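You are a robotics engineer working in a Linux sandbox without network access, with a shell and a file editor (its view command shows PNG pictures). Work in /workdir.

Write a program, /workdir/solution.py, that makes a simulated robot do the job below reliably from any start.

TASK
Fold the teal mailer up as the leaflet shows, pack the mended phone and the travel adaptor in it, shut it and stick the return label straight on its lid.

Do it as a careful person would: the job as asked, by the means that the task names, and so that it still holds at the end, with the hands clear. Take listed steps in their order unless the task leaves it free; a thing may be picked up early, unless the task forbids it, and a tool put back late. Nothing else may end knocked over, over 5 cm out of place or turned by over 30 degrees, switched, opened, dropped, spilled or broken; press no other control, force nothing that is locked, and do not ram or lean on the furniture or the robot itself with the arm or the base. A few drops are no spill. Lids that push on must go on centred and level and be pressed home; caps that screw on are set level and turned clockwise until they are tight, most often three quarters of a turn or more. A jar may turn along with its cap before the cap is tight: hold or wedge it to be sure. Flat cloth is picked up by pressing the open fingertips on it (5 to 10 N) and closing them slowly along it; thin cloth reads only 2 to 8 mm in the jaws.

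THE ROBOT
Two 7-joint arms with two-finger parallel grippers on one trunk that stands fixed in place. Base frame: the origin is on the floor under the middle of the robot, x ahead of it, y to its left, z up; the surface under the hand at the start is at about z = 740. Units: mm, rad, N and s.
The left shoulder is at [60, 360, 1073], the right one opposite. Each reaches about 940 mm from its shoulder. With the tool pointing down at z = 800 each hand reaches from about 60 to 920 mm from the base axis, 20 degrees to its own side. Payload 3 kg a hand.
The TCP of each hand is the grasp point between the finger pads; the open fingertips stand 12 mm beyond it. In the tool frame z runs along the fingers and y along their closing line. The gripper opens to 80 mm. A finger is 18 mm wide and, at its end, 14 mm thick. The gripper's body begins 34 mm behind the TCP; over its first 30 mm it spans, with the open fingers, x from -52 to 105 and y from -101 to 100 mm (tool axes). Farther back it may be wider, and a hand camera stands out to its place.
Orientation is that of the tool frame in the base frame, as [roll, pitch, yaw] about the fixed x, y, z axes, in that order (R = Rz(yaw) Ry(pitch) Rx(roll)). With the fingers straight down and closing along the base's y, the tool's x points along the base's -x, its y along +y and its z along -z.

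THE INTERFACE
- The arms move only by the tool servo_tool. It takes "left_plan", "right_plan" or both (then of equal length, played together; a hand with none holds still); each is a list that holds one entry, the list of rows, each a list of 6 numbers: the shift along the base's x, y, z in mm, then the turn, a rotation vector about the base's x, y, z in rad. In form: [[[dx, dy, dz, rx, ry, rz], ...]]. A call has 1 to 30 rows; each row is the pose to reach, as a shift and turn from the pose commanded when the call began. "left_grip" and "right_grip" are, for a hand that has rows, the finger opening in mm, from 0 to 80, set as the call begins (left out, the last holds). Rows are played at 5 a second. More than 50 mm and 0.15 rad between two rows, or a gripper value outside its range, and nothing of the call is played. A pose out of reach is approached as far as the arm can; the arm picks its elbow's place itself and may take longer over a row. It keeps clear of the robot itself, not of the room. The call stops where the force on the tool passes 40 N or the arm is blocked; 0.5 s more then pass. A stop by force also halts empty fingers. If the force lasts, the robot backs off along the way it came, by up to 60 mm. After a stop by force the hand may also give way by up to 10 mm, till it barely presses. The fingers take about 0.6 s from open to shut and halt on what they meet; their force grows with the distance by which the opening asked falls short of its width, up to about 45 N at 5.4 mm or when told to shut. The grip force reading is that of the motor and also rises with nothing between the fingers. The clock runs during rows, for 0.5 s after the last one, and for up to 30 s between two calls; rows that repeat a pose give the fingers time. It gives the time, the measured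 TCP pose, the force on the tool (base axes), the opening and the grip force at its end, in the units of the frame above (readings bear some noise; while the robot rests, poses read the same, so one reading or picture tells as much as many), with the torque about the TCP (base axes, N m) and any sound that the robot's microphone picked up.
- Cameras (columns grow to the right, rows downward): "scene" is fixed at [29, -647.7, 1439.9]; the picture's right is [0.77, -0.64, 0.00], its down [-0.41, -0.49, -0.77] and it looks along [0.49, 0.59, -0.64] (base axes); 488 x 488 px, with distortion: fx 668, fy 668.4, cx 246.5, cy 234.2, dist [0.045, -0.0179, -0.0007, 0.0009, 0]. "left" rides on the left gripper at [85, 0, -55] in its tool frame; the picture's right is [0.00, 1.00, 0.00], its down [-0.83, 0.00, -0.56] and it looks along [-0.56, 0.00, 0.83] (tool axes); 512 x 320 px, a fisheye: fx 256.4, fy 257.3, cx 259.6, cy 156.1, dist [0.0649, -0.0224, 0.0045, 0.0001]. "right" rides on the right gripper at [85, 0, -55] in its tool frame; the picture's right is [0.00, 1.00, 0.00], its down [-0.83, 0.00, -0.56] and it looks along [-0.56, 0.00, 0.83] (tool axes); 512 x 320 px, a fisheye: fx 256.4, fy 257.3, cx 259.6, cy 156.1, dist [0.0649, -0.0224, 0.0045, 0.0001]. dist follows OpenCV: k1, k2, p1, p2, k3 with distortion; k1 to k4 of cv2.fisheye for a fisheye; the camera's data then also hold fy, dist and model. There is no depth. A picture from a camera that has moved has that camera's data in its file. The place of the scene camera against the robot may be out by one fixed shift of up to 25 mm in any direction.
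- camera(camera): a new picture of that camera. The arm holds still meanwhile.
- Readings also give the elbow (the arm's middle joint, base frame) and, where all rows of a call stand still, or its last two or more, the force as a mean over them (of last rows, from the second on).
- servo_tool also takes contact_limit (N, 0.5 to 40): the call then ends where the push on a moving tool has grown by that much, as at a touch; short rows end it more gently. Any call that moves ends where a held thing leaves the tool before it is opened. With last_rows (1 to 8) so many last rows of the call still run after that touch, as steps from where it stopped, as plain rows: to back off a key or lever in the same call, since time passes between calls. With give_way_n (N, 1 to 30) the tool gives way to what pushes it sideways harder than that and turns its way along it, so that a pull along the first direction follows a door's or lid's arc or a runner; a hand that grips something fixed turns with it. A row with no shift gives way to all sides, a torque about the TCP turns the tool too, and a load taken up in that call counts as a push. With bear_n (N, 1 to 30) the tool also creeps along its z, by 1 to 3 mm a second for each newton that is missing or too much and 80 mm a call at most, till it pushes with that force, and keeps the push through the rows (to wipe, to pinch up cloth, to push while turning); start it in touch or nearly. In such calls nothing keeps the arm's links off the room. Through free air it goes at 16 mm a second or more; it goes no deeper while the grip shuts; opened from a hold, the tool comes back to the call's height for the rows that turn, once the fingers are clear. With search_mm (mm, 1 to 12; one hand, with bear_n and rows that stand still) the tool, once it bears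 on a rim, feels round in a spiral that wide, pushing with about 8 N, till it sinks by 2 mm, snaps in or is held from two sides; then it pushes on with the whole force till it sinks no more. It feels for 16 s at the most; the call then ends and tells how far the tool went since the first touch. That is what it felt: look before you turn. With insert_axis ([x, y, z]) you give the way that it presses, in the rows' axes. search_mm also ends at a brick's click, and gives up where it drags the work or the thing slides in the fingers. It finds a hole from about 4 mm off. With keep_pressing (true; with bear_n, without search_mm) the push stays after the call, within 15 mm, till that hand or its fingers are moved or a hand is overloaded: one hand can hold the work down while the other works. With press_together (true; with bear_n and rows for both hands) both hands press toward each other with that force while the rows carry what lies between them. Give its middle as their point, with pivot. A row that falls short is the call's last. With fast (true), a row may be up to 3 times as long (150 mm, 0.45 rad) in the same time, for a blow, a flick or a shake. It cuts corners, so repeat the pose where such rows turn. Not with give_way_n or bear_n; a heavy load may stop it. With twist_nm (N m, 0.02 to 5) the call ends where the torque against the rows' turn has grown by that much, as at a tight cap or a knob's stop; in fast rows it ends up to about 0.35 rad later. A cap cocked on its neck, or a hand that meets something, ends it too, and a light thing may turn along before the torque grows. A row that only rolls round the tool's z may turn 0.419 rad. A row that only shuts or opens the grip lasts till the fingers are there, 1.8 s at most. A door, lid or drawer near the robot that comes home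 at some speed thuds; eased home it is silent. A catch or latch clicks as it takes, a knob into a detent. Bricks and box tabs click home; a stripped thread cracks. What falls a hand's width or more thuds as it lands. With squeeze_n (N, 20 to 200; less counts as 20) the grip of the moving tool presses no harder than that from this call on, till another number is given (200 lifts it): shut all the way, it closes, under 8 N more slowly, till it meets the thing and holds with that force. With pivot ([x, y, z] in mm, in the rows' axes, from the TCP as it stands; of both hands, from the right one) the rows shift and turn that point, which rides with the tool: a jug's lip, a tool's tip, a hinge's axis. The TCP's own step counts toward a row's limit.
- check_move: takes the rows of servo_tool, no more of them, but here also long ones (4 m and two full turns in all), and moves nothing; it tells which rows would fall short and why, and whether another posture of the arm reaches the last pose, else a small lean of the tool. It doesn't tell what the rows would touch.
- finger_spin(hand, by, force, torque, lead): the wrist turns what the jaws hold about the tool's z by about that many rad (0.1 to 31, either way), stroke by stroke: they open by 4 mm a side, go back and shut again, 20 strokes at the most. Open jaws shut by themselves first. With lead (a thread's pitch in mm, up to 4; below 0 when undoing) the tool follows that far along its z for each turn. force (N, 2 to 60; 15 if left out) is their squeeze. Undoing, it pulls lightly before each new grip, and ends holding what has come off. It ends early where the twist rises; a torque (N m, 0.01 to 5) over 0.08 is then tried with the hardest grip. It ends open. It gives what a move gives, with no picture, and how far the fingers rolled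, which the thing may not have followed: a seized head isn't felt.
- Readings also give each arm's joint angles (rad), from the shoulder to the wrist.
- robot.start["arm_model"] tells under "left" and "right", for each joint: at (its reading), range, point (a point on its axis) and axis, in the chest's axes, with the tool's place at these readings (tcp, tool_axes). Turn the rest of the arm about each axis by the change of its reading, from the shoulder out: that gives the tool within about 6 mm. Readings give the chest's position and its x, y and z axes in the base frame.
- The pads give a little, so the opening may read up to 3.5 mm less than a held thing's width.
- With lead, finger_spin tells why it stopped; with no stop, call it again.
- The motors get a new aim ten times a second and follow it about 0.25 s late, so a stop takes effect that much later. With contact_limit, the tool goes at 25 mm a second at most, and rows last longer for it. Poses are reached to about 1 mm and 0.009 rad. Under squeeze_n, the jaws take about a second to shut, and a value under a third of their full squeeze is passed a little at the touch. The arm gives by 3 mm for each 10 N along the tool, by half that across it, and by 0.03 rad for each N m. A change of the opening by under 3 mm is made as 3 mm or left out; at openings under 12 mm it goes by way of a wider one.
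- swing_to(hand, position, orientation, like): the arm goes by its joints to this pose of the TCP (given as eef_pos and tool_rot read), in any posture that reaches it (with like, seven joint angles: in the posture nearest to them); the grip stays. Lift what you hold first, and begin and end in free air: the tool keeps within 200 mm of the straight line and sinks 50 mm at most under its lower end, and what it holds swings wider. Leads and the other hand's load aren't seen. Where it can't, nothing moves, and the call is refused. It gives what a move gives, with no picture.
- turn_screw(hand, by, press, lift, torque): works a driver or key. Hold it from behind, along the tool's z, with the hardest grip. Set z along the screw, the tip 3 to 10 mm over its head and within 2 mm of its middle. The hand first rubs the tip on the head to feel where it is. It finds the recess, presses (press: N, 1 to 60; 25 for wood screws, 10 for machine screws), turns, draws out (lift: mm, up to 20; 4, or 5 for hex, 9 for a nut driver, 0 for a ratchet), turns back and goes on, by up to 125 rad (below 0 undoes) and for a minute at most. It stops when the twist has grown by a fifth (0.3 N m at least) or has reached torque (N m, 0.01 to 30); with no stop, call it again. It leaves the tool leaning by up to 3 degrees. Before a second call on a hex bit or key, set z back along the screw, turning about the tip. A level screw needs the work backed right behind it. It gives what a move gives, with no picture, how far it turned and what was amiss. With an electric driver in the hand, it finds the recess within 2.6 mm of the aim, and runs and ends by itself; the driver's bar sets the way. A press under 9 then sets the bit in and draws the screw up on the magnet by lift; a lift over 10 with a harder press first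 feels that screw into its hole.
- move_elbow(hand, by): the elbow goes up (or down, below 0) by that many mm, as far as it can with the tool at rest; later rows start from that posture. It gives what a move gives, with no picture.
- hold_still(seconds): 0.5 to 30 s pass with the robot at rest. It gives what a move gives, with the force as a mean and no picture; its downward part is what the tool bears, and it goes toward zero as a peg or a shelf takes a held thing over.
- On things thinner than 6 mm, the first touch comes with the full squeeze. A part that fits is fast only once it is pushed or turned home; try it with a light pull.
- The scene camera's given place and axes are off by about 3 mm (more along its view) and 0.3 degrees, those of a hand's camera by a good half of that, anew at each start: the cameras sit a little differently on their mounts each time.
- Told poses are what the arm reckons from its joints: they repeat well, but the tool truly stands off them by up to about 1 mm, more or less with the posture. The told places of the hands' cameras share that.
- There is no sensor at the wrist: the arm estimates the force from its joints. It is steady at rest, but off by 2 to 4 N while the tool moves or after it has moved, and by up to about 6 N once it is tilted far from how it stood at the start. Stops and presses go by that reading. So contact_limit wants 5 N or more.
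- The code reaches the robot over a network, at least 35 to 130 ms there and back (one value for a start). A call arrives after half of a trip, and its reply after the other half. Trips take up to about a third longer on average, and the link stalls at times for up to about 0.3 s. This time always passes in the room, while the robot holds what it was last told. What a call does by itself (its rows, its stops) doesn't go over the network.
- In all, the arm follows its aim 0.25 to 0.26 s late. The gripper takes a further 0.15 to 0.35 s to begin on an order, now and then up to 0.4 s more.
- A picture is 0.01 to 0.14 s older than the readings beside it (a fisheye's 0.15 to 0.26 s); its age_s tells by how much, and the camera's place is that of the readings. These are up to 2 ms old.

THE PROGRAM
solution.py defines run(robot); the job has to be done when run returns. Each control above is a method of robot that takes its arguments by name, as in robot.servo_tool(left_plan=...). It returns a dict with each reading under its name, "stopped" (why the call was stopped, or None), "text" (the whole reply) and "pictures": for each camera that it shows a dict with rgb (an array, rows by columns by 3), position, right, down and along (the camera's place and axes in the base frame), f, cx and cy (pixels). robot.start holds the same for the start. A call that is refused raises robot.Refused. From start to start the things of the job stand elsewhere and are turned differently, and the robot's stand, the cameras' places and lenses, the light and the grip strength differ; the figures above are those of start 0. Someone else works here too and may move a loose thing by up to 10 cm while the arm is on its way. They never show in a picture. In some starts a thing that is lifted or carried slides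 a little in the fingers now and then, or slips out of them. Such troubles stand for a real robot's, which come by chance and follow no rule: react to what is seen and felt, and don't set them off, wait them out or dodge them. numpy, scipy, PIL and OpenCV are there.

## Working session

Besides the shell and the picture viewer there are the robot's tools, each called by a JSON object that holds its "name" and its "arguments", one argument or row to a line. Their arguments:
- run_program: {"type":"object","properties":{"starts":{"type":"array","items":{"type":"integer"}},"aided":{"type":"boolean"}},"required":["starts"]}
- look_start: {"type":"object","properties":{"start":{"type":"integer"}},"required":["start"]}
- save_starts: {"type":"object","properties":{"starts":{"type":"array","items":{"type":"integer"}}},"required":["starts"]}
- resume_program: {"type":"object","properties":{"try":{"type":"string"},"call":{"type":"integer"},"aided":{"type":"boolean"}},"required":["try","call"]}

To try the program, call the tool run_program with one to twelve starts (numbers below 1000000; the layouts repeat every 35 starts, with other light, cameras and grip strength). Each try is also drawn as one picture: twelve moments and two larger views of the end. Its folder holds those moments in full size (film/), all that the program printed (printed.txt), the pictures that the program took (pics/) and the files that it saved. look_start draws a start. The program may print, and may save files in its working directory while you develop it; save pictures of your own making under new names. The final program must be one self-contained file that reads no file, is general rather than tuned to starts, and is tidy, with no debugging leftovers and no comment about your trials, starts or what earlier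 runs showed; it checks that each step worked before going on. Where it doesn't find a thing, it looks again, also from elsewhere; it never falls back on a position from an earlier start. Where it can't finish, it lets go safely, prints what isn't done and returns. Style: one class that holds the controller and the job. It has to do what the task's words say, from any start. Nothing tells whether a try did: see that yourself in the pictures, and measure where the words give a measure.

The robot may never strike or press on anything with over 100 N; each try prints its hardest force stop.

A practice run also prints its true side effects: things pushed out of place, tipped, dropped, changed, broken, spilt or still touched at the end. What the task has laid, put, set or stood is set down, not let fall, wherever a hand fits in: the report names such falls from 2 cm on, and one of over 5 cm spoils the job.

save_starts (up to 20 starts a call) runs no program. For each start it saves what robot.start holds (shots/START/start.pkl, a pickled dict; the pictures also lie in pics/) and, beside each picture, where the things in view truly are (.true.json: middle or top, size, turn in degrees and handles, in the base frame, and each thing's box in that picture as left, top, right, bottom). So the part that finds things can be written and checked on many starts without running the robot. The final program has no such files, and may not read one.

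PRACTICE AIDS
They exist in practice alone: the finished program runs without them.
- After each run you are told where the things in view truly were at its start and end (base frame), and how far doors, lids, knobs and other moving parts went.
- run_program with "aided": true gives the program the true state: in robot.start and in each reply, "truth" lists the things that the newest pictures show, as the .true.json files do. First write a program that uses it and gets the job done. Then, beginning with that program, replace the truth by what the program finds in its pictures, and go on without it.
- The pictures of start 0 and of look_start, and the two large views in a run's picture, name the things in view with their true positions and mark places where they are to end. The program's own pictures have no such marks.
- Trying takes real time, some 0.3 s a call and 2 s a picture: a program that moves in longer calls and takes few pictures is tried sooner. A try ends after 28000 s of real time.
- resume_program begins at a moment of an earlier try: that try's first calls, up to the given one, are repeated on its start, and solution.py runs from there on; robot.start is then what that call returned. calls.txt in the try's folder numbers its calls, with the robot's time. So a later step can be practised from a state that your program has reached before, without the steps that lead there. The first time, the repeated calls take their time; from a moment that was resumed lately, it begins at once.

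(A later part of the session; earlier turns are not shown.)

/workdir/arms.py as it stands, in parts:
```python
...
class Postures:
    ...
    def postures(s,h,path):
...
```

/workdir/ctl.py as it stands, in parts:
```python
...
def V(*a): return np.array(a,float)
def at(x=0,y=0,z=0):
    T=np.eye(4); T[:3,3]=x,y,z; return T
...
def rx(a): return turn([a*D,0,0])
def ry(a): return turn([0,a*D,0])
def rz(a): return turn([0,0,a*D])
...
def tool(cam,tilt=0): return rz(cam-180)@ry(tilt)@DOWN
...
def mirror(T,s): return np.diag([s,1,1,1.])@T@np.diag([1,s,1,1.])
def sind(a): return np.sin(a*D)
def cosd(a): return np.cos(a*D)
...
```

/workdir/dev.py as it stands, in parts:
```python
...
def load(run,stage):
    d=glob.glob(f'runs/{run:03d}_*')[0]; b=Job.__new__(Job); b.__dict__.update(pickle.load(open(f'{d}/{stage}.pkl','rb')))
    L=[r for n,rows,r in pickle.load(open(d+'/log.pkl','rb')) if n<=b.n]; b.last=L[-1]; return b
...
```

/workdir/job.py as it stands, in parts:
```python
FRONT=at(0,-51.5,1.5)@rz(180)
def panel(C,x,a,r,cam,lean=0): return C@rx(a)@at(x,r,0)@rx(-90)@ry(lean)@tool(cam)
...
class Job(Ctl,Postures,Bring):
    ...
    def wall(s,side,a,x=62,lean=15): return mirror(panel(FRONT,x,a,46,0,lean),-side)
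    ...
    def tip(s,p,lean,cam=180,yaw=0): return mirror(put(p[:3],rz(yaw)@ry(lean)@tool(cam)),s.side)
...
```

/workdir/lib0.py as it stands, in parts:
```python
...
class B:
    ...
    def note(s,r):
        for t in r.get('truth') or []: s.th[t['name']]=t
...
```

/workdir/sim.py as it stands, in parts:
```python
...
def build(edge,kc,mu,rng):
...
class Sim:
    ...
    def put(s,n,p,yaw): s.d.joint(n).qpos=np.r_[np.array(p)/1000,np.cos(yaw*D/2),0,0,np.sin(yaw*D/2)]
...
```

```bash
cd /workdir && cat arms.py && cat bring.py && cat mk.py && cat off.py
```

```text
SIDE={'left':-1,'right':1}; OTHER={'left':'right','right':'left'}
def between(a,b,t):
    T=turn(Rot.from_matrix(b[:3,:3]@a[:3,:3].T).as_rotvec()*t)@a; T[:3,3]=a[:3,3]+(b-a)[:3,3]*t; return T
def apart(a,b): return np.linalg.norm((a-b)[:3,3]),np.degrees(Rot.from_matrix(b[:3,:3]@a[:3,:3].T).magnitude())
class Postures:
    def links(s,h,Q):
        m=s.model[h]; T=np.tile(s.chest,(len(Q),1,1)); P=[]; A=[]; S=np.tile(np.eye(4),(len(Q),1,1))
        for q,q0,p,a in zip(Q.T,m['at'],np.array(m['point']),np.array(m['axis'])):
            P.append(T[:,:3,:3]@p+T[:,:3,3]); A.append(T[:,:3,:3]@a)
            S[:,:3,:3]=Rot.from_rotvec(np.outer(q-q0,a)).as_matrix(); S[:,:3,3]=p-S[:,:3,:3]@p; T=T@S
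        return T[:,:3,:3]@m['tcp']+T[:,:3,3],T[:,:3,:3]@np.array(m['tool_axes']).T,np.stack(P,1),np.stack(A,1)
    def track(s,h,Q,T,rounds):
        for i in range(rounds):
            p,R,P,A=s.links(h,Q); e=np.c_[(T[:3,3]-p)/400,Rot.from_matrix(T[:3,:3]@R.swapaxes(1,2)).as_rotvec()]
            J=np.concatenate([np.cross(A,p[:,None]-P)/400,A],2); d=(J@np.linalg.solve(J.swapaxes(1,2)@J+1e-3*np.eye(6),e[...,None]))[...,0]
            Q=Q+d*np.minimum(1,0.4/(np.abs(d).max(1,keepdims=True)+1e-9))
        return Q,np.linalg.norm(e,axis=1),P[:,3]
    def postures(s,h,path):
        low,high=np.array(s.model[h]['range']).T; now=np.array(s.last[h+'_joint angles']); rng=np.random.default_rng(0)
        Q=np.vstack([now,V(0.3,0.2,0.1,2.2,0,0.7,-0.7)+rng.normal(0,1,(150,7))*V(1,.6,1,.2,.9,.5,1.6)]); Q=s.track(h,Q,path[0],30)[0]
        Q=Q0=(Q-(low+high)/2+np.pi)%(2*np.pi)-np.pi+(low+high)/2; margin=np.full(len(Q),0.4); out=np.full(len(Q),330.)
        for a,b in zip(path[:1]+path,path):
            d,t=apart(a,b); n=int(max(d/40,t/8))+1
            for k in range(n):
                Q,miss,elbow=s.track(h,Q,between(a,b,(k+1)/n),3); room=np.minimum(Q-low-0.35*np.eye(7)[3],high-Q)
                margin=np.minimum(margin,room.min(1)-20*np.maximum(miss-0.005,0)); y=-SIDE[h]*elbow[:,1]
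                out=np.min([out,y,880-y,elbow[:,2]-850],0)
        score=margin+out/600-0.03*np.linalg.norm(Q0-now,axis=1); order=np.argsort(-score)
        s.note=f'{h} margin {margin[order[0]]:.2f} out {out[order[0]]:.0f} {np.round(Q0[order[0]],2).tolist()}'
        return Q0[order]
    def rise(s,h,z=950):
        if s.cmd[h][2,3]<z-1: s.move(h,at(0,0,z-s.cmd[h][2,3])@s.cmd[h],world=True)
    def reach(s,h,path,w=None,z=950):
        path=[s.box@T for T in path]; top=at(0,0,max(z-path[0][2,3],0))@path[0]; s.rise(h,z)
        for out in(0,100,200):
            stage=at(0,-SIDE[h]*out,out/4)@top; Q=s.postures(h,[stage,top]+path); print('   ',s.note)
            try: s.swing(h,stage,Q[0]); break
            except s.r.Refused as e: s.n-=1; print('    refused',e)
        s.move(h,[top,path[0]],w,world=True)
def wrap(a): return (a+180)%360-180
def yaw_of(T): return np.degrees(np.arctan2(T[1,0],T[0,0]))
def along(points,step=15):
    P=np.array(points,float); return np.vstack([np.linspace(a,b,int(np.linalg.norm(b-a)/step)+2)[:-1] for a,b in zip(P,np.roll(P,-1,0))])
HALF=[(0,-114),(86,-114),(107,-112),(132,-100),(132,-53),(151.3,-53),(151.3,-48.5),(219.5,-45.5),(219.5,45.5),(151.3,48.5),(151.3,53),(132,53),(132,100),(107,112),(85,116),(100,126),(115,141),(130,160),(130,189),(78,206),(78,214),(71.5,214),(71.5,270),(0,270)]
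OUTLINE=along(HALF+[(-x,y) for x,y in HALF[-2:0:-1]])
HAND=np.vstack([along([(-28,-102),(28,-102),(28,102),(-28,102)],25),along([(28,-20),(107,-20),(107,20),(28,20)],25)])
MID=at(0,42,0)
def spread(T,P): return P@np.swapaxes(T[...,:2,:2],-1,-2)+T[...,None,:2,3]
def gap(P,T,half):
    q=np.abs((P-T[:2,3])@T[:2,:2])-half
    return np.linalg.norm(np.maximum(q,0),axis=-1)+np.minimum(q.max(-1),0)
def nook(x,y,cam,slack,z=0):
    hx,hy=(8.8,13) if cam%180==0 else (13,8.8)
    return put((x+np.sign(x)*(hx+slack),y+np.sign(y)*(hy+slack),z),tool(cam))
class Bring:
    def stroke(s):
        a=s.box@MID; goal=V(s.edge+121,s.wy); spot=goal+[65,0]; rest=wrap(-90-yaw_of(a)); here=a[:2,3]; best=None
        turns={rest if abs(rest)<100 else 0}|{d*k for d in(np.sign(rest),) for k in range(0,100,15) if k<abs(rest)}
        ends=[goal,spot,here,(here+spot)/2]+[spot+d for d in((-30,0),(25,0),(0,40),(-30,40))]
        cost=lambda t,e:abs(rest-t)+(0.1*np.linalg.norm(e-goal) if abs(rest-t)<1e-6 else 15+0.1*np.linalg.norm(e-spot))
        for t,e in sorted(((t,e) for t in turns for e in ends),key=lambda c:cost(*c)):
            if abs(t)+np.linalg.norm(e-here)<1e-6: continue
            P=np.array([at(*(e-here)*u)@a@rz(t*u)@inv(MID) for u in np.linspace(0,1,9)]); O=spread(P,OUTLINE)
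            if any((g:=gap(O,T,half).min(1)).min()<min(8,g[0]-1) for T,half,tall in s.things.values()): continue
            for side in(1,-1):
                for far in((-132,53),(-78,206)):
                    pair=sorted([(side*132,-53),(side*far[0],far[1])],key=lambda c:-(P[4]@V(*c,0,1))[1]); plan={}; tips=[]; worth=0
                    for h,c in zip(('left','right'),pair):
                        ways=[]
                        for cam in(0,90,180,270):
                            G=P@nook(*c,cam,6); p=G[:,:2,3]; az=(yaw_of(P[4])+cam)%360+V(-t,t)/2; d=np.linalg.norm(p-[60,-360*SIDE[h]],axis=1)
                            if np.abs(az-180-20*SIDE[h]).max()>100 or d.max()>790 or d.min()<340 or p[:,0].min()<s.edge: continue
                            if any(gap(spread(G,HAND) if tall else p,T,half).min()<(10 if tall else 26) for T,half,tall in s.things.values()): continue
                            ways.append((np.abs(az-180-10*SIDE[h]).max(),cam))
                        if ways: plan[h]=(*c,min(ways)[1]); tips.append(p)
                    if len(plan)==2 and (worth:=(tips[0]-tips[1])[:,1].min())>130 and (best is None or worth>best[0]): best=worth,plan,P
            if best: return best[1:]
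    def slide(s,plan,P):
        low={h:0 for h in plan}; G=lambda slack,z:{h:nook(*c,slack,z+low[h]) for h,c in plan.items()}
        s.go(**G(7,120),grip={'left':0,'right':0}); s.go(**G(7,8)); s.go(**G(7,-0.7),step=2.5)
        low={h:s.pose(h)[2,3]-752 for h in plan}; s.go(**G(7,1)); s.go(**G(1,1),step=4)
        s.go(**{h:[p@g for p in P] for h,g in G(1,1).items()},world=True,step=20,astep=6); s.box=P[-1]
        s.go(**{h:[G(5,2)[h],G(5,120)[h]] for h in plan})
"""python3 mk.py first last [run]  : builds solution.py for stages first..last (state from that run's folder)"""
import sys,glob,pickle,base64
first,last=sys.argv[1:3]; src=''.join(open(f).read() for f in('ctl.py','arms.py','bring.py','job.py')); state=None
if len(sys.argv)>3:
    d=glob.glob(f'runs/{int(sys.argv[3]):03d}_*')[0]; raw=open(f'{d}/{first}.pkl','rb').read(); state=base64.b64encode(raw).decode()
    print('resume',d.split('/')[1],'call',pickle.loads(raw)['n'])
open('solution.py','w').write(src+f'''
import pickle,base64,traceback
STATE={state!r}
def run(robot):
    b=Job(robot); b.verbose=True
    if STATE: b.__dict__.update(pickle.loads(base64.b64decode(STATE)))
    try:
        for k in range(STAGES.index({first!r}),len(STAGES)+1):
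            name=STAGES[k] if k<len(STAGES) else 'end'
            pickle.dump({{n:v for n,v in b.__dict__.items() if n not in('r','last')}},open(name+'.pkl','wb'))
            if k>STAGES.index({last!r}): break
            print('==',name,b.n,round(b.last['clock'])); getattr(b,name)()
    except Halt as e: print('HALT',e,[l for l in traceback.format_exc().split('\\n') if 'line' in l][1][-30:]); b.st('left','right'); b.ang('scene')
    finally: pickle.dump(LOG,open('log.pkl','wb'))
''')
"""python3 off.py first last [az,el ...] : runs stages of job.py offline, from cached states"""
import sys,pickle,os; from sim import *
src=open('ctl.py').read()+open('arms.py').read()+open('bring.py').read()+open('job.py').read(); exec(src)
def play(i,j,edge=380,wy=100,save=True,tweak=None):
    if i==1: r=Sim(pos=(edge+114-35,wy),edge=edge); b=Job(r); b.frame(); b.edge=edge; b.wy=wy
    else: r,d=pickle.load(open(f'v/st{i}.pkl','rb')); b=Job.__new__(Job); b.__dict__.update(d); b.r=r
    r.frames=[]; r.mute=tuple(f'{h}pad{f}~{p}' for h in'<>' for f in'ab' for p in'FK')
    if tweak: tweak(r,b)
    try:
        for k in range(i,j+1):
            print('==',STAGES[k]); getattr(b,STAGES[k])()
            if save: fr=r.frames; r.frames=[]; pickle.dump((r,{n:v for n,v in b.__dict__.items() if n!='r'}),open(f'v/st{k+1}.pkl','wb')); r.frames=fr
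    except Halt as e: b.ang(tag='HALT '+str(e))
    return r,b
if __name__=='__main__':
    r,b=play(int(sys.argv[1]),int(sys.argv[2])); views=[tuple(map(float,a.split(','))) for a in sys.argv[3:]]
    if views: r.film('v/m1.png',[v[:2] for v in views],(b.box@V(0,views[0][3] if len(views[0])>3 else 40,70,1))[:3],scale=views[0][2] if len(views[0])>2 else .8,cols=4)
```

```bash
cd /workdir && ls runs runs/055_start33 runs/055_start33/pics v | head -150; cat runs/055_start33/printed.txt | tail -30; cat job_keep.py | sed -n '/def ears/,$p'
```

```text
runs:
003_start0
004_start15
005_start13
006_start13
007_start13
008_start13
009_start13
010_start13
011_start22
012_start22
013_start22
014_start13
015_start22
016_start22
017_start22
018_start22
019_start22
020_start22
021_start7
022_start7
023_start7
024_start7
025_start7
026_start7
027_start7
028_start7
029_start22
030_start22
031_start22
032_start22
033_start22
034_start22
035_start33
036_start33
037_start33
038_start33
039_start33
040_start33
041_start33
042_start33
043_start33
044_start33
045_start33
046_start33
047_start33
048_start33
049_start33
050_start33
051_start33
052_start33
053_start33
054_start33
055_start33

runs/055_start33:
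calls.txt
film
film.png
log.pkl
pics
printed.txt
solution.py
test.pkl

runs/055_start33/pics:
015_scene.json
015_scene.png
018_right.json
018_right.png
022_right.json
022_right.png
025_right.json
025_right.png
029_right.json
029_right.png
031_scene.json
031_scene.png

v:
a.png
m1.png
st1.pkl
st2.pkl
st3.pkl
st4.pkl
st5.pkl
st6.pkl
st7.pkl
== test 11 16
[12] sense | base [0. 2. 2.] yaw -89.0 tilt 0
   # 21 ['right hand out of reach, approached as far as the arm can: row 7 (row 7: the arm is stretched; short by 8.0 mm and 0.0 rad)']
HALT None olution.py", line 247, in test
[21]  l p [-148.8   67.3  132.2] e [-0.  -0.1 -0.3] F [ 0.8 -0.3  0.2] w 0.0 r p [100.1 182.4  40.6] e [0. 0. 0.] F [-1.9 -2.  -1. ] w 79.6
[22]  | base [0. 0. 2.] yaw -89.0 tilt 0
    def ears(s):
        h='right'; fe=lambda a,z=42:s.tip((84.9+42*cosd(a),-51.5+42*sind(a),z),35,0,-20)
        be=lambda a,B=78:s.tip(at(0,51.5,1.5)@rx(B)@V(84.9+42*cosd(a),31,42*sind(a),1),35,0,-20-0.3*max(a,0))
        s.reach(h,[fe(-40,90),fe(-40),fe(118),be(-55),be(130)],0); s.move(h,fe(-40),step=25)
        s.move(h,[fe(a) for a in range(-30,121,15)],step=12,hold=10); s.A('front ear')
        s.move(h,[fe(90),fe(60),fe(45),at(45,20,0)@fe(45),at(40,22,0)@be(-55),at(0,12,0)@be(-55)],step=20); s.A('behind')
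        s.move(h,[be(a) for a in range(-30,136,15)],step=12,hold=10); s.A('back ear')
        s.move(h,[be(90),be(60),be(40),at(40,0,20)@be(40)],step=20); s.A('ears')
    def roll(s):
        h,o='right','left'; G=s.here(o); T=lambda x,y,z,lean=40:s.tip((x,y,z),lean,0,-90); N=lambda x,z:T(x,0,z,0)
        s.reach(h,[T(208,-70,70),T(205,-20,30),T(131,-30,98),N(72,64),N(85,22)],0,z=900); s.go(**{h:T(208,-70,32),o:at(0,15,62)@G},step=15)
        s.move(h,[T(208,-15,30),T(206,-15,42)],step=15)
        s.go(**{h:T(203,-30,48),o:G},step=15); s.A('level')
        s.move(h,[T(195,-30,58),T(179,-30,74),T(157,-30,90),T(131,-30,98),T(104,-30,98),T(92,-10,98,10)],step=15); s.A('raised')
        s.move(h,[N(78,92),N(73,76)],step=8); s.A('over'); s.move(h,N(73,66),step=4); s.A(66); s.move(h,N(73,62),step=2,hold=20); s.A('flat')
        s.move(h,N(73,64),42,step=2,hold=3); s.A('open'); s.move(h,N(74,27),step=6); s.A('down')
    def pinch(s):
        h='right'; N=lambda x,z:s.tip((x,0,z),0,270)
        for w,x in((24,81),(9,85)): s.move(h,N(x,27),w,step=2,hold=4); s.A(w); s.fine()
    def fine(s): print('      ',[s.th['teal mailer right '+n]['now'] for n in('outer wall','wall top','inner wall')],s.last['right_width'],s.last.get('right_grasp_force'),s.last['right_eef_pos'][2]-752)
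    def test(s):
        h='right'; N=lambda x,z:s.tip((x,0,z),0,270)
        for z in(21,17,13): s.move(h,N(85,z),step=2); s.A(z); s.fine()
        s.jaws(h,30); s.A('open'); s.fine(); s.up(h,60); s.A('up','right')
STAGES=['setup','front','rear','ears','roll','pinch','test']
```

```bash
cd /workdir && ls runs/054_start33 runs/054_start33/pics runs/054_start33/film; cat runs/054_start33/printed.txt; ls pics start0/pics; python3 -c "
import json;d=json.load(open('shots/33/pics/000_scene.true.json'));print(json.dumps(d)[:6000])"
```

```text
runs/054_start33:
calls.txt
ears.pkl
film
film.png
log.pkl
pics
printed.txt
rear.pkl
roll.pkl
solution.py

runs/054_start33/film:
00_55s.png
01_64s.png
02_74s.png
03_80s.png
04_91s.png
05_103s.png
06_117s.png
07_127s.png
08_144s.png
09_149s.png
10_157s.png
11_159s.png

runs/054_start33/pics:
054_scene.json
054_scene.png
056_scene.json
056_scene.png
058_scene.json
058_scene.png
064_scene.json
064_scene.png
066_scene.json
066_scene.png
073_scene.json
073_scene.png
075_scene.json
075_scene.png
079_scene.json
079_scene.png
081_scene.json
081_scene.png
087_scene.json
087_scene.png
089_scene.json
089_scene.png
091_scene.json
091_scene.png
093_scene.json
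093_scene.png
101_scene.json
101_scene.png
103_scene.json
103_scene.png
105_scene.json
105_scene.png
107_scene.json
107_scene.png
109_scene.json
109_scene.png
111_scene.json
111_scene.png
113_scene.json
113_scene.png
== rear 38 56
    left margin 0.35 out 330 [-1.3, 0.64, 1.69, 2.57, -0.71, 0.64, -0.62]
[42] round lF2w66 rF1w30 F=63 | base [3. 1. 2.] yaw -90.0 tilt 0
[44] held lF6w3 rF0w30 F=88 | base [ 3. -1.  2.] yaw -90.0 tilt 0
[46] carried lF7w3 rF1w30 F=84 | base [2. 0. 2.] yaw -90.0 tilt 0
    right margin 0.40 out 323 [-0.17, 0.75, 0.85, 1.63, -0.16, 0.97, -0.92]
[51] pinned lF2w3 rF20w0 F=84 | base [2. 0. 2.] yaw -90.0 tilt 0
[53] swung lF6w3 rF15w0 B=106 F=9 | base [ 2. 71. 51.] yaw -90.0 tilt 106
    right margin 0.40 out 330 [-0.61, -0.07, 0.8, 2.38, 0.07, 0.81, 0.14]
[59] alone lF6w3 rF2w0 B=105 F=9 | base [ 3. 71. 51.] yaw -90.0 tilt 106
[61] pressed lF6w3 rF1w0 B=137 F=2 lO=-2 L=2 | base [  3. 117.  38.] yaw -90.0 tilt 139
[64] eased lF2w3 rF1w0 B=80 F=28 | base [ 3. 27. 53.] yaw -90.0 tilt 80
[66] down lF8w3 rF0w0 B=68 F=91 | base [3. 1. 2.] yaw -90.0 tilt 0
== ears 66 106
    right margin 0.35 out 295 [-0.81, 0.65, 1.35, 2.48, -1.28, 0.18, 0.36]
[71] front ear lF10w3 rF6w0 B=68 F=91 rfe=145 | base [2. 1. 2.] yaw -90.0 tilt 0
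[73] behind lF8w3 rF2w0 B=77 F=91 rW=2 | base [3. 1. 2.] yaw -90.0 tilt 0
[75] back ear lF6w3 rF3w0 B=62 F=92 rbe=136 rfe=80 rW=61 | base [2. 1. 2.] yaw -90.0 tilt 0
[77] ears lF8w3 rF1w0 F=91 rbe=75 rfe=80 rW=61 | base [3. 1. 2.] yaw -90.0 tilt 0
== roll 77 129
    right margin 0.40 out 46 [-0.97, -0.69, 2.02, 2.53, 1.64, -0.04, -0.4]
[84] level lF8w3 rF3w0 B=61 F=89 rfe=80 rI=6 rO=25 rT=8 | base [1. 6. 3.] yaw -88.0 tilt 1
[86] raised lF11w3 rF3w0 F=91 rbe=90 rfe=90 rI=9 rW=61 rO=90 rT=12 | base [1. 3. 2.] yaw -89.0 tilt 0
[88] over lF8w3 rF5w0 B=61 F=91 rbe=88 rfe=89 rI=12 rW=61 rO=87 rT=65 | base [1. 4. 1.] yaw -89.0 tilt 0
[90] 66 lF8w3 rF8w0 B=61 F=91 rbe=87 rfe=89 rI=13 rW=61 rO=86 rT=82 | base [1. 4. 1.] yaw -89.0 tilt 0
[92] flat lF8w3 rF16w0 B=62 F=91 rbe=88 rfe=89 rI=14 rW=61 rO=86 rT=83 | base [1. 4. 1.] yaw -89.0 tilt 0
[94] open lF8w3 rF5w42 B=62 F=91 rbe=90 rfe=89 rI=17 rW=61 rO=86 rT=82 | base [1. 3. 1.] yaw -89.0 tilt 0
   # 95 ['stopped in row 5 (right hand): the force on the tool passed its limit at 48 N (the readings are from after the stop); the commanded pose is now the measured one']
HALT stopped in row 5 (right hand): the force on the tool passed its limit at 48 N (the readings are from after the stop); the commanded pose is now the measured one olution.py", line 239, in roll
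[95]  l p [-63.3 -48.4  48.5] e [-1.3  1.5  2. ] F [-1.4  0.7 -1.1] w 2.9 r p [71.6  1.1 77.3] e [0. 0. 0.] F [-0.7 -0.8  5.6] w 42.4
[96]  B=62 F=91 rbe=88 rfe=89 rI=17 rW=61 rO=86 rT=82 | base [0. 4. 2.] yaw -89.0 tilt 0
pics:

start0/pics:
000_left.json
000_left.png
000_right.json
000_right.png
000_scene.json
000_scene.png
{"time_s": 0.0, "things": [{"name": "teal mailer", "centre": [545.0, 33.0, 741.0], "size": [176.0, 103.0, 3.0], "yaw": -99.0, "tilt": 0, "foot_top_z": [740.0, 743.0], "box": [211, 216, 300, 272]}, {"name": "mended phone", "centre": [655.0, 378.0, 748.0], "size": [57.0, 120.0, 16.0], "yaw": 86.0, "tilt": 0, "foot_top_z": [740.0, 756.0], "box": [67, 288, 131, 338]}, {"name": "teal mailer inside", "top": [549.0, 32.0, 743.0], "size": [132.0, 76.0], "yaw": -99.0}, {"name": "travel adaptor", "centre": [496.0, 517.0, 751.0], "size": [42.0, 46.0, 22.0], "yaw": 148.0, "tilt": 0, "foot_top_z": [740.0, 762.0], "box": [79, 393, 117, 432]}, {"name": "return label", "centre": [546.0, -275.0, 815.0], "size": [88.0, 64.0, 0.0], "yaw": -81.0, "tilt": 0, "foot_top_z": [815.0, 816.0], "box": [307, 148, 343, 168]}, {"name": "label feeder", "centre": [596.0, -267.0, 777.0], "size": [120.0, 118.0, 75.0], "yaw": -81.0, "tilt": 0, "foot_top_z": [740.0, 815.0], "box": [276, 140, 335, 194]}, {"name": "teal mailer right lid wing", "centre": [692.0, -92.0, 741.0], "handles": [[698.0, -116.0, 741.0]], "moves": "turns", "axis": [-0.99, 0.16, 0.0], "pivot": [694.0, -69.0, 741.0], "now": 0.0, "shut_open": [90.0, 0.0], "box": [218, 188, 247, 207]}, {"name": "teal mailer right back ear", "centre": [609.0, -86.0, 741.0], "handles": [[602.0, -102.0, 741.0]], "moves": "turns", "axis": [-0.99, 0.16, 0.0], "pivot": [614.0, -64.0, 741.0], "now": 0.0, "shut_open": [90.0, 0.0], "box": [247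, 201, 276, 216]}, {"name": "teal mailer right wall top", "centre": [521.0, -120.0, 741.0], "moves": "turns", "axis": [-0.99, 0.16, 0.0], "pivot": [521.0, -117.0, 741.0], "now": -0.0, "shut_open": [90.0, 0.0], "box": [285, 205, 319, 223]}, {"name": "teal mailer right outer wall", "centre": [526.0, -86.0, 741.0], "moves": "turns", "axis": [-0.99, 0.16, 0.0], "pivot": [531.0, -54.0, 741.0], "now": -0.0, "shut_open": [90.0, 0.0], "box": [266, 205, 318, 235]}, {"name": "teal mailer right inner wall", "centre": [516.0, -154.0, 741.0], "handles": [[512.0, -177.0, 741.0]], "moves": "turns", "axis": [-0.99, 0.16, 0.0], "pivot": [520.0, -123.0, 741.0], "now": -0.0, "shut_open": [90.0, 0.0], "box": [286, 195, 333, 221]}, {"name": "teal mailer lid", "centre": [707.0, 7.0, 741.0], "moves": "turns", "axis": [-0.16, -0.99, 0.0], "pivot": [658.0, 15.0, 741.0], "now": -0.0, "shut_open": [90.0, 0.0], "box": [167, 192, 243, 235]}, {"name": "teal mailer left inner wall", "centre": [574.0, 219.0, 741.0], "handles": [[578.0, 242.0, 741.0]], "moves": "turns", "axis": [0.99, -0.16, 0.0], "pivot": [570.0, 189.0, 741.0], "now": -0.0, "shut_open": [90.0, 0.0], "box": [164, 265, 218, 304]}, {"name": "teal mailer back wall", "centre": [627.0, 20.0, 741.0], "moves": "turns", "axis": [-0.16, -0.99, 0.0], "pivot": [596.0, 25.0, 741.0], "now": -0.0, "shut_open": [90.0, 0.0], "box": [192, 206, 265, 249]}, {"name": "teal mailer left wall top", "centre": [569.0, 186.0, 741.0], "moves": "turns", "axis": [0.99, -0.16, 0.0], "pivot": [568.0, 182.0, 741.0], "now": -0.0, "shut_open": [90.0, 0.0], "box": [187, 263, 221, 288]}, {"name": "teal mailer tuck flap", "centre": [784.0, -5.0, 741.0], "handles": [[804.0, -8.0, 741.0]], "moves": "turns", "axis": [-0.16, -0.99, 0.0], "pivot": [756.0, -1.0, 741.0], "now": -0.0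, "shut_open": [90.0, 0.0], "box": [158, 186, 213, 216]}]}
```

View /workdir/runs/054_start33/film.png

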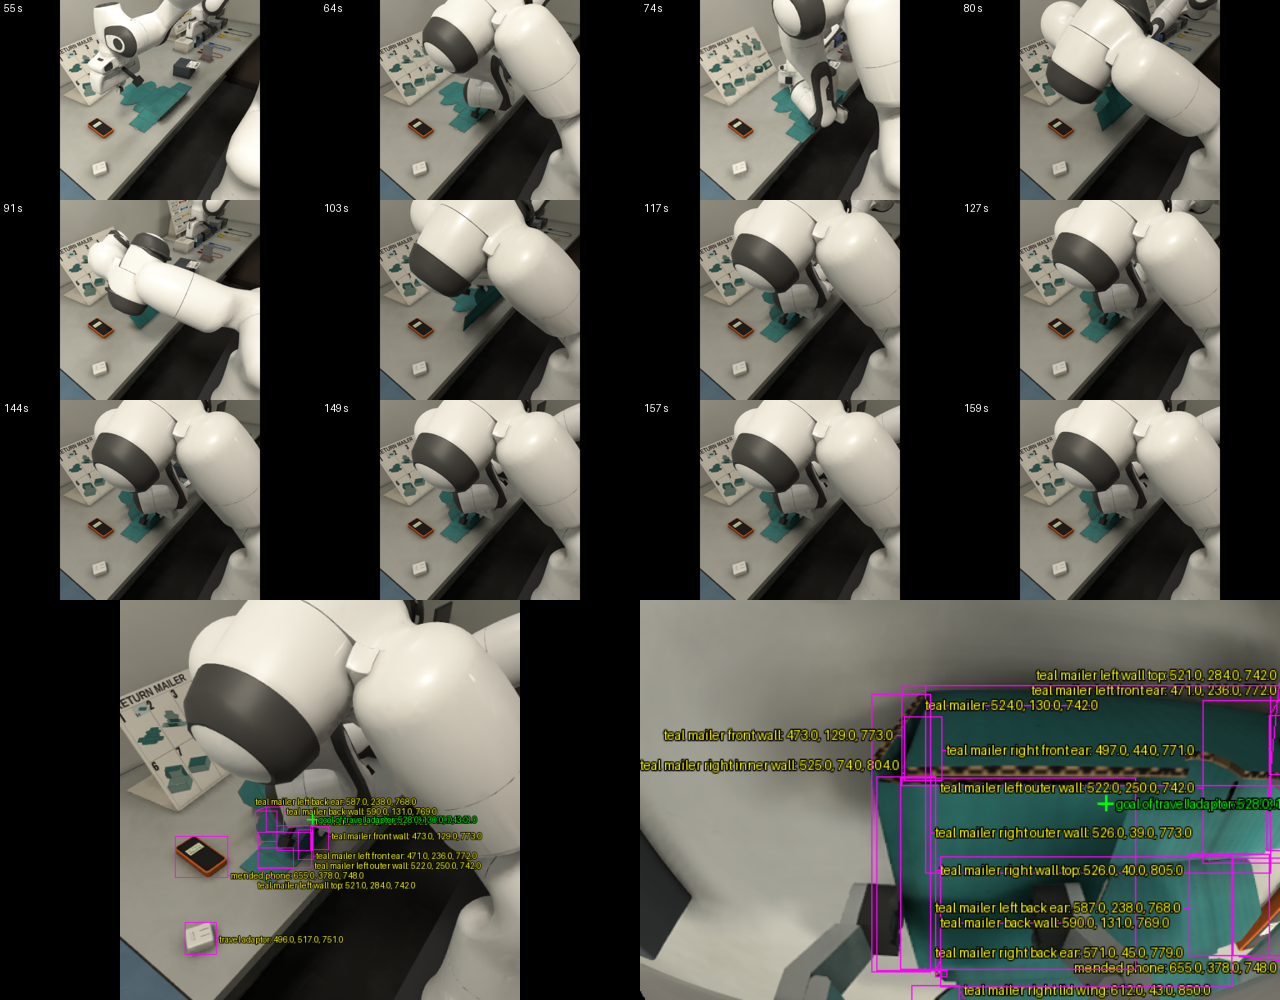

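```bash
cd /workdir && cat kin.py dev.py && cat > t6.py <<'E'
from sim import *
exec(open('ctl.py').read()+open('arms.py').read()+open('bring.py').read()+open('job.py').read())
r=Sim(); b=Job(r)
for edge in(330,400,465):
  for wy in(-40,30,100):
    for t in (25,):
      b.box=at(edge,wy,740)@rz(-90)@rx(t)@at(0,10,0); o=[]
      for side,h,w in((1,'left','right'),(-1,'right','left')):
        b.side=side; T=lambda x,y,z,lean=40,yaw=-90:b.tip((x,y,z),lean,0,yaw)
        b.postures(h,[b.box@b.wall(-side,90)]); o.append(b.note[:24])
        b.postures(w,[b.box@q for q in(T(205,-20,30),T(131,-30,98),T(72,-20,64,0),T(85,-20,22,0))]); o.append(b.note[:25])
      print(edge,wy,t,o)
E
python3 t6.py
```

```text
class Arm:
    def __init__(s,start,h):
        m=start['arm_model'][h]; s.h=h; c=np.array(start['chest position']); A=np.array(start['chest axes']).T
        s.q0=np.array(m['at']); s.lo,s.hi=np.array(m['range']).T
        s.pt=np.array(m['point'])@A.T+c; ax=np.array(m['axis'])@A.T; s.ax=ax/np.linalg.norm(ax,axis=1)[:,None]
        s.tcp=A@np.array(m['tcp'])+c; s.R0=Rot.from_matrix(A@np.array(m['tool_axes']).T).as_matrix()
        s.K=[np.array([[0,-a[2],a[1]],[a[2],0,-a[0]],[-a[1],a[0],0]]) for a in s.ax]; s.K2=[k@k for k in s.K]
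    def fk(s,q):
        R=np.eye(3); t=np.zeros(3); P=np.empty((7,3)); A=np.empty((7,3)); d=q-s.q0; sn=np.sin(d); cs=1-np.cos(d)
        for i in range(7):
            P[i]=R@s.pt[i]+t; A[i]=R@s.ax[i]
            R=R@(np.eye(3)+sn[i]*s.K[i]+cs[i]*s.K2[i]); t=P[i]-R@s.pt[i]
        return R@s.tcp+t,R@s.R0,P,A
    def ik(s,p,R,q,n=60,bias=0.0,ref=None):
        q=np.array(q,float); mid=(s.lo+s.hi)/2 if ref is None else ref; span=(s.hi-s.lo)/2
        for i in range(n):
            p1,R1,P,A=s.fk(q); E=R@R1.T
            w=np.array([E[2,1]-E[1,2],E[0,2]-E[2,0],E[1,0]-E[0,1]])/2; sn=np.linalg.norm(w); an=np.arctan2(sn,(np.trace(E)-1)/2)
            e=np.r_[(p-p1)/400,w*an/max(sn,1e-9)]; er=np.linalg.norm(e)
            if er<1e-3 and (bias==0 or i>=n-10): break
            J=np.vstack([np.cross(A,p1-P).T/400,A.T]); Ji=J.T@np.linalg.inv(J@J.T+2e-3*np.eye(6))
            dq=Ji@e
            if bias and i<n-10:
                u=(q-mid)/span; dq+=(np.eye(7)-Ji@J)@(-bias*(0.3*u+u**5))
            q=np.clip(q+dq*min(1,0.4/np.abs(dq).max()),s.lo+0.02,s.hi-0.02)
        return q,er
    def margin(s,q): return np.minimum(q-s.lo,s.hi-q).min()
    def sols(s,p,R,n=24,seed=0):
        rng=np.random.default_rng(seed); out=[]
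        for k in range(n):
            q=s.q0+rng.normal(0,1,7)*np.array([.6,.4,.6,.3,1.2,.6,1.8])
            q,er=s.ik(p,R,np.clip(q,s.lo,s.hi),n=70,bias=0.5)
            if er<2e-3 and all(np.abs(q-o).max()>0.5 for o in out): out.append(q)
        return sorted(out,key=lambda q:-s.margin(q))
"""helpers: load a Job from a real run's checkpoint for offline inspection"""
import sys,glob,pickle; from sim import *
exec(''.join(open(f).read() for f in('ctl.py','arms.py','bring.py','job.py')))
def load(run,stage):
    d=glob.glob(f'runs/{run:03d}_*')[0]; b=Job.__new__(Job); b.__dict__.update(pickle.load(open(f'{d}/{stage}.pkl','rb')))
    L=[r for n,rows,r in pickle.load(open(d+'/log.pkl','rb')) if n<=b.n]; b.last=L[-1]; return b
def gaps(b,ql,qr):
    st={'arm_model':b.model,'chest position':b.chest[:3,3],'chest axes':b.chest[:3,:3].T}
    C={h:caps(Arm(st,h),np.array(q)) for h,q in(('left',ql),('right',qr))}
    return sorted((round(segd(a,bb,c,d)-rr-t),'UFWBLPCT'[i]+'UFWBLPCT'[j]) for i,(a,bb,rr) in enumerate(C['left']) for j,(c,d,t) in enumerate(C['right']))[:3]
330 -40 25 ['left margin 0.39 out 330', 'right margin 0.18 out 151', 'right margin 0.26 out 32', 'left margin 0.21 out 109 ']
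330 30 25 ['left margin 0.27 out 330', 'right margin 0.22 out 114', 'right margin 0.37 out 33', 'left margin 0.19 out 151 ']
330 100 25 ['left margin 0.15 out 330', 'right margin 0.25 out 110', 'right margin 0.40 out 33', 'left margin -0.16 out 282']
400 -40 25 ['left margin 0.40 out 330', 'right margin 0.08 out 129', 'right margin 0.37 out 33', 'left margin 0.23 out 87 [']
400 30 25 ['left margin 0.39 out 330', 'right margin 0.28 out 87 ', 'right margin 0.40 out 33', 'left margin 0.20 out 76 [']
400 100 25 ['left margin 0.27 out 330', 'right margin 0.20 out 113', 'right margin 0.40 out 32', 'left margin -0.06 out 274']
465 -40 25 ['left margin 0.40 out 330', 'right margin 0.20 out 144', 'right margin 0.40 out 33', 'left margin 0.25 out 62 [']
465 30 25 ['left margin 0.40 out 330', 'right margin 0.28 out 61 ', 'right margin 0.40 out 33', 'left margin 0.23 out 117 ']
465 100 25 ['left margin 0.40 out 330', 'right margin 0.13 out 62 ', 'right margin 0.40 out 33', 'left margin 0.08 out 208 ']
```

```bash
cd /workdir && cat > clr.py <<'E'
"""static clearance of a hand against the card (offline model)"""
from sim import *
exec(''.join(open(f).read() for f in('ctl.py','arms.py','bring.py','job.py')))
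class Clr:
    def __init__(s):
        s.m=build(-3000,KC,0.4,{}); s.d=mujoco.MjData(s.m); s.ft=np.zeros(6); s.G={s.m.geom(i).name:i for i in range(s.m.ngeom)}
        s.d.joint('base').qpos=[0,0,0.0015,1,0,0,0]; s.hand('left',at(0,0,2000)); s.hand('right',at(0,0,3000))
    def ang(s,**k):
        for n,a in k.items(): s.d.joint(n).qpos=a*D
    def hand(s,h,T,w=0):
        a=s.m.joint(h+'0').qposadr[0]; q=Rot.from_matrix(T[:3,:3]).as_quat(); s.d.qpos[a:a+9]=np.r_[T[:3,3]/1000,q[3],q[:3],w/2000,w/2000]
    def gaps(s,h,parts,others):
        mujoco.mj_kinematics(s.m,s.d)
        return sorted((round(1000*mujoco.mj_geomDistance(s.m,s.d,s.G[h+'_'+p],s.G[o],0.05,s.ft),1),p,o) for p in parts for o in others)
BODY=['palm','cam','stick','l7']; FIN=['fina','finb']
E
cat > t7.py <<'E'
from clr import *
c=Clr(); c.ang(F=91,B=88,rfe=82); c.hand('left',mirror(panel(FRONT,62,91,46,0,15),-1*-1),3)
print(c.gaps('left',BODY,['L','B','lW'])[:2])
for a in(-20,0,20,40,60,80,100,120,140):
    c.ang(rbe=a); best=[]
    for r in(26,32,38):
      for cam in(0,180):
        for yaw in range(-100,31,10):
          for lean in range(0,56,5):
            e=38; an=a-19; p=at(0,51.5,1.5)@rx(88)@V(84.9+e*cosd(an),r,e*sind(an),1)
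            c.hand('right',put(p[:3],rz(yaw)@ry(lean)@tool(cam)))
            g=min(c.gaps('right',BODY,['rW','L','rO','rI','F','rfe','B','rbe','left_palm','left_l7'])[0],c.gaps('right',FIN,['rW','L','rO','F','rfe'])[0]); best.append((g,r,cam,yaw,lean))
    best.sort(reverse=True); print(a); [print('   ',b) for b in best[:2]+[b for b in best if b[2]==0][:2]]
E
python3 t7.py
```

```text
[(0.0, 'palm', 'lW'), (1.9, 'palm', 'L')]
-20
    ((32.7, 'fina', 'rO'), 38, 0, 30, 55)
    ((32.3, 'palm', 'rW'), 38, 0, 30, 50)
    ((32.7, 'fina', 'rO'), 38, 0, 30, 55)
    ((32.3, 'palm', 'rW'), 38, 0, 30, 50)
0
    ((29.9, 'fina', 'rO'), 38, 0, 30, 50)
    ((29.7, 'fina', 'rO'), 38, 0, 20, 50)
    ((29.9, 'fina', 'rO'), 38, 0, 30, 50)
    ((29.7, 'fina', 'rO'), 38, 0, 20, 50)
20
    ((29.5, 'fina', 'rO'), 38, 0, 30, 55)
    ((24.5, 'fina', 'rO'), 32, 0, 20, 45)
    ((29.5, 'fina', 'rO'), 38, 0, 30, 55)
    ((24.5, 'fina', 'rO'), 32, 0, 20, 45)
40
    ((24.4, 'cam', 'rI'), 38, 0, 30, 55)
    ((24.0, 'fina', 'rO'), 32, 0, 30, 55)
    ((24.4, 'cam', 'rI'), 38, 0, 30, 55)
    ((24.0, 'fina', 'rO'), 32, 0, 30, 55)
60
    ((17.0, 'fina', 'rfe'), 38, 0, -80, 20)
    ((15.5, 'palm', 'rW'), 38, 0, -80, 15)
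    ((17.0, 'fina', 'rfe'), 38, 0, -80, 20)
    ((15.5, 'palm', 'rW'), 38, 0, -80, 15)
80
    ((13.2, 'cam', 'rW'), 26, 180, 20, 55)
    ((13.1, 'finb', 'rfe'), 32, 180, 10, 55)
    ((12.2, 'fina', 'rfe'), 38, 0, -100, 20)
    ((11.0, 'palm', 'L'), 32, 0, -100, 15)
100
    ((8.0, 'fina', 'rfe'), 38, 0, -80, 10)
    ((7.0, 'fina', 'rfe'), 32, 0, -90, 10)
    ((8.0, 'fina', 'rfe'), 38, 0, -80, 10)
    ((7.0, 'fina', 'rfe'), 32, 0, -90, 10)
120
    ((9.6, 'finb', 'rfe'), 38, 0, -80, 15)
    ((8.8, 'finb', 'rfe'), 32, 0, -70, 15)
    ((9.6, 'finb', 'rfe'), 38, 0, -80, 15)
    ((8.8, 'finb', 'rfe'), 32, 0, -70, 15)
140
    ((13.9, 'cam', 'F'), 38, 0, -80, 20)
    ((12.6, 'cam', 'F'), 32, 0, -80, 15)
    ((13.9, 'cam', 'F'), 38, 0, -80, 20)
    ((12.6, 'cam', 'F'), 32, 0, -80, 15)
```

```bash
cd /workdir && cat > t7.py <<'E'
from clr import *
c=Clr(); c.ang(F=91,B=88,rfe=0); c.hand('left',mirror(panel(FRONT,62,91,46,0,15),1),3)
E=lambda n,a,r,e,off:at(0,51.5,1.5)@rx(88)@V(84.9+e*cosd(a)+off*sind(a),r,e*sind(a)-off*cosd(a),1)
for r in (26,34):
 for yaw in (20,35,50,65):
  for lean in (45,55,65):
   for cam in(0,180):
    o=[]
    for a in(-15,20,50,70,90):
        c.ang(rbe=a); c.hand('right',put(E(0,a,r,32,8)[:3],rz(yaw)@ry(lean)@tool(cam)))
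        o.append(min(c.gaps('right',BODY,['rW','L','rO','rI','F','rfe','B','rbe'])[0],c.gaps('right',FIN,['rW','L','rO','F','rfe'])[0]))
    if min(o[:4])[0]>8: print(r,yaw,lean,cam,' '.join(f'{g:.0f}{p}/{q}' for g,p,q in o))
E
python3 t7.py
```

```text
(no output)
```

```bash
cd /workdir && cat > t7.py <<'E'
from clr import *
c=Clr(); c.ang(F=91,B=88,rfe=0); c.hand('left',mirror(panel(FRONT,62,91,46,0,15),1),3)
E=lambda n,a,r,e,off:at(0,51.5,1.5)@rx(88)@V(84.9+e*cosd(a)+off*sind(a),r,e*sind(a)-off*cosd(a),1)
for a in(-15,20,50,70,90):
  c.ang(rbe=a); L=[]
  for r in (20,26,34):
   for e in(24,34):
    for yaw in range(-30,91,15):
     for lean in (35,45,55,65,75):
      for cam in(0,180):
        c.hand('right',put(E(0,a,r,e,8)[:3],rz(yaw)@ry(lean)@tool(cam)))
        L.append((min(c.gaps('right',BODY,['rW','L','rO','rI','F','rfe','B','rbe'])[0],c.gaps('right',FIN,['rW','L','rO','F','rfe'])[0]),r,e,yaw,lean,cam))
  L.sort(reverse=True); print(a); [print('   ',x) for x in [x for x in L if x[-1]==0][:3]+[x for x in L if x[-1]==180][:3]]
E
python3 t7.py
```

```text
-15
    ((31.3, 'fina', 'rO'), 34, 34, 90, 65, 0)
    ((30.5, 'finb', 'rW'), 34, 34, 75, 45, 0)
    ((30.1, 'fina', 'rO'), 34, 34, 60, 45, 0)
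    ((30.0, 'fina', 'rO'), 34, 34, 90, 75, 180)
    ((28.2, 'finb', 'rO'), 34, 34, 75, 75, 180)
    ((27.6, 'fina', 'rW'), 34, 24, 90, 75, 180)
20
    ((25.7, 'fina', 'rO'), 34, 34, 45, 55, 0)
    ((25.7, 'fina', 'rO'), 34, 34, 30, 55, 0)
    ((25.6, 'finb', 'rW'), 34, 34, 60, 55, 0)
    ((15.9, 'cam', 'rW'), 34, 24, 90, 75, 180)
    ((15.9, 'cam', 'rW'), 26, 24, 90, 75, 180)
    ((12.5, 'cam', 'rW'), 26, 34, 90, 75, 180)
50
    ((24.7, 'finb', 'rW'), 34, 34, 60, 75, 0)
    ((24.7, 'fina', 'rO'), 34, 24, 45, 75, 0)
    ((23.9, 'finb', 'rW'), 34, 34, 45, 65, 0)
    ((8.0, 'cam', 'rW'), 34, 34, 15, 45, 180)
    ((7.8, 'cam', 'rW'), 20, 34, 15, 45, 180)
    ((7.6, 'cam', 'rW'), 34, 34, 0, 65, 180)
70
    ((19.2, 'finb', 'rW'), 34, 24, 60, 75, 0)
    ((19.1, 'finb', 'rW'), 34, 34, 60, 75, 0)
    ((18.5, 'finb', 'rW'), 34, 24, 45, 65, 0)
    ((15.4, 'l7', 'rI'), 34, 34, 0, 75, 180)
    ((11.4, 'cam', 'rW'), 34, 34, 15, 55, 180)
    ((10.9, 'cam', 'rW'), 26, 34, 15, 55, 180)
90
    ((18.4, 'finb', 'rW'), 34, 24, 45, 75, 0)
    ((17.5, 'fina', 'rO'), 26, 34, 45, 75, 0)
    ((17.1, 'fina', 'rO'), 26, 24, 30, 75, 0)
    ((11.0, 'cam', 'rW'), 34, 34, 15, 65, 180)
    ((10.5, 'cam', 'rW'), 26, 34, 15, 65, 180)
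    ((10.5, 'cam', 'rW'), 20, 34, 15, 65, 180)
```

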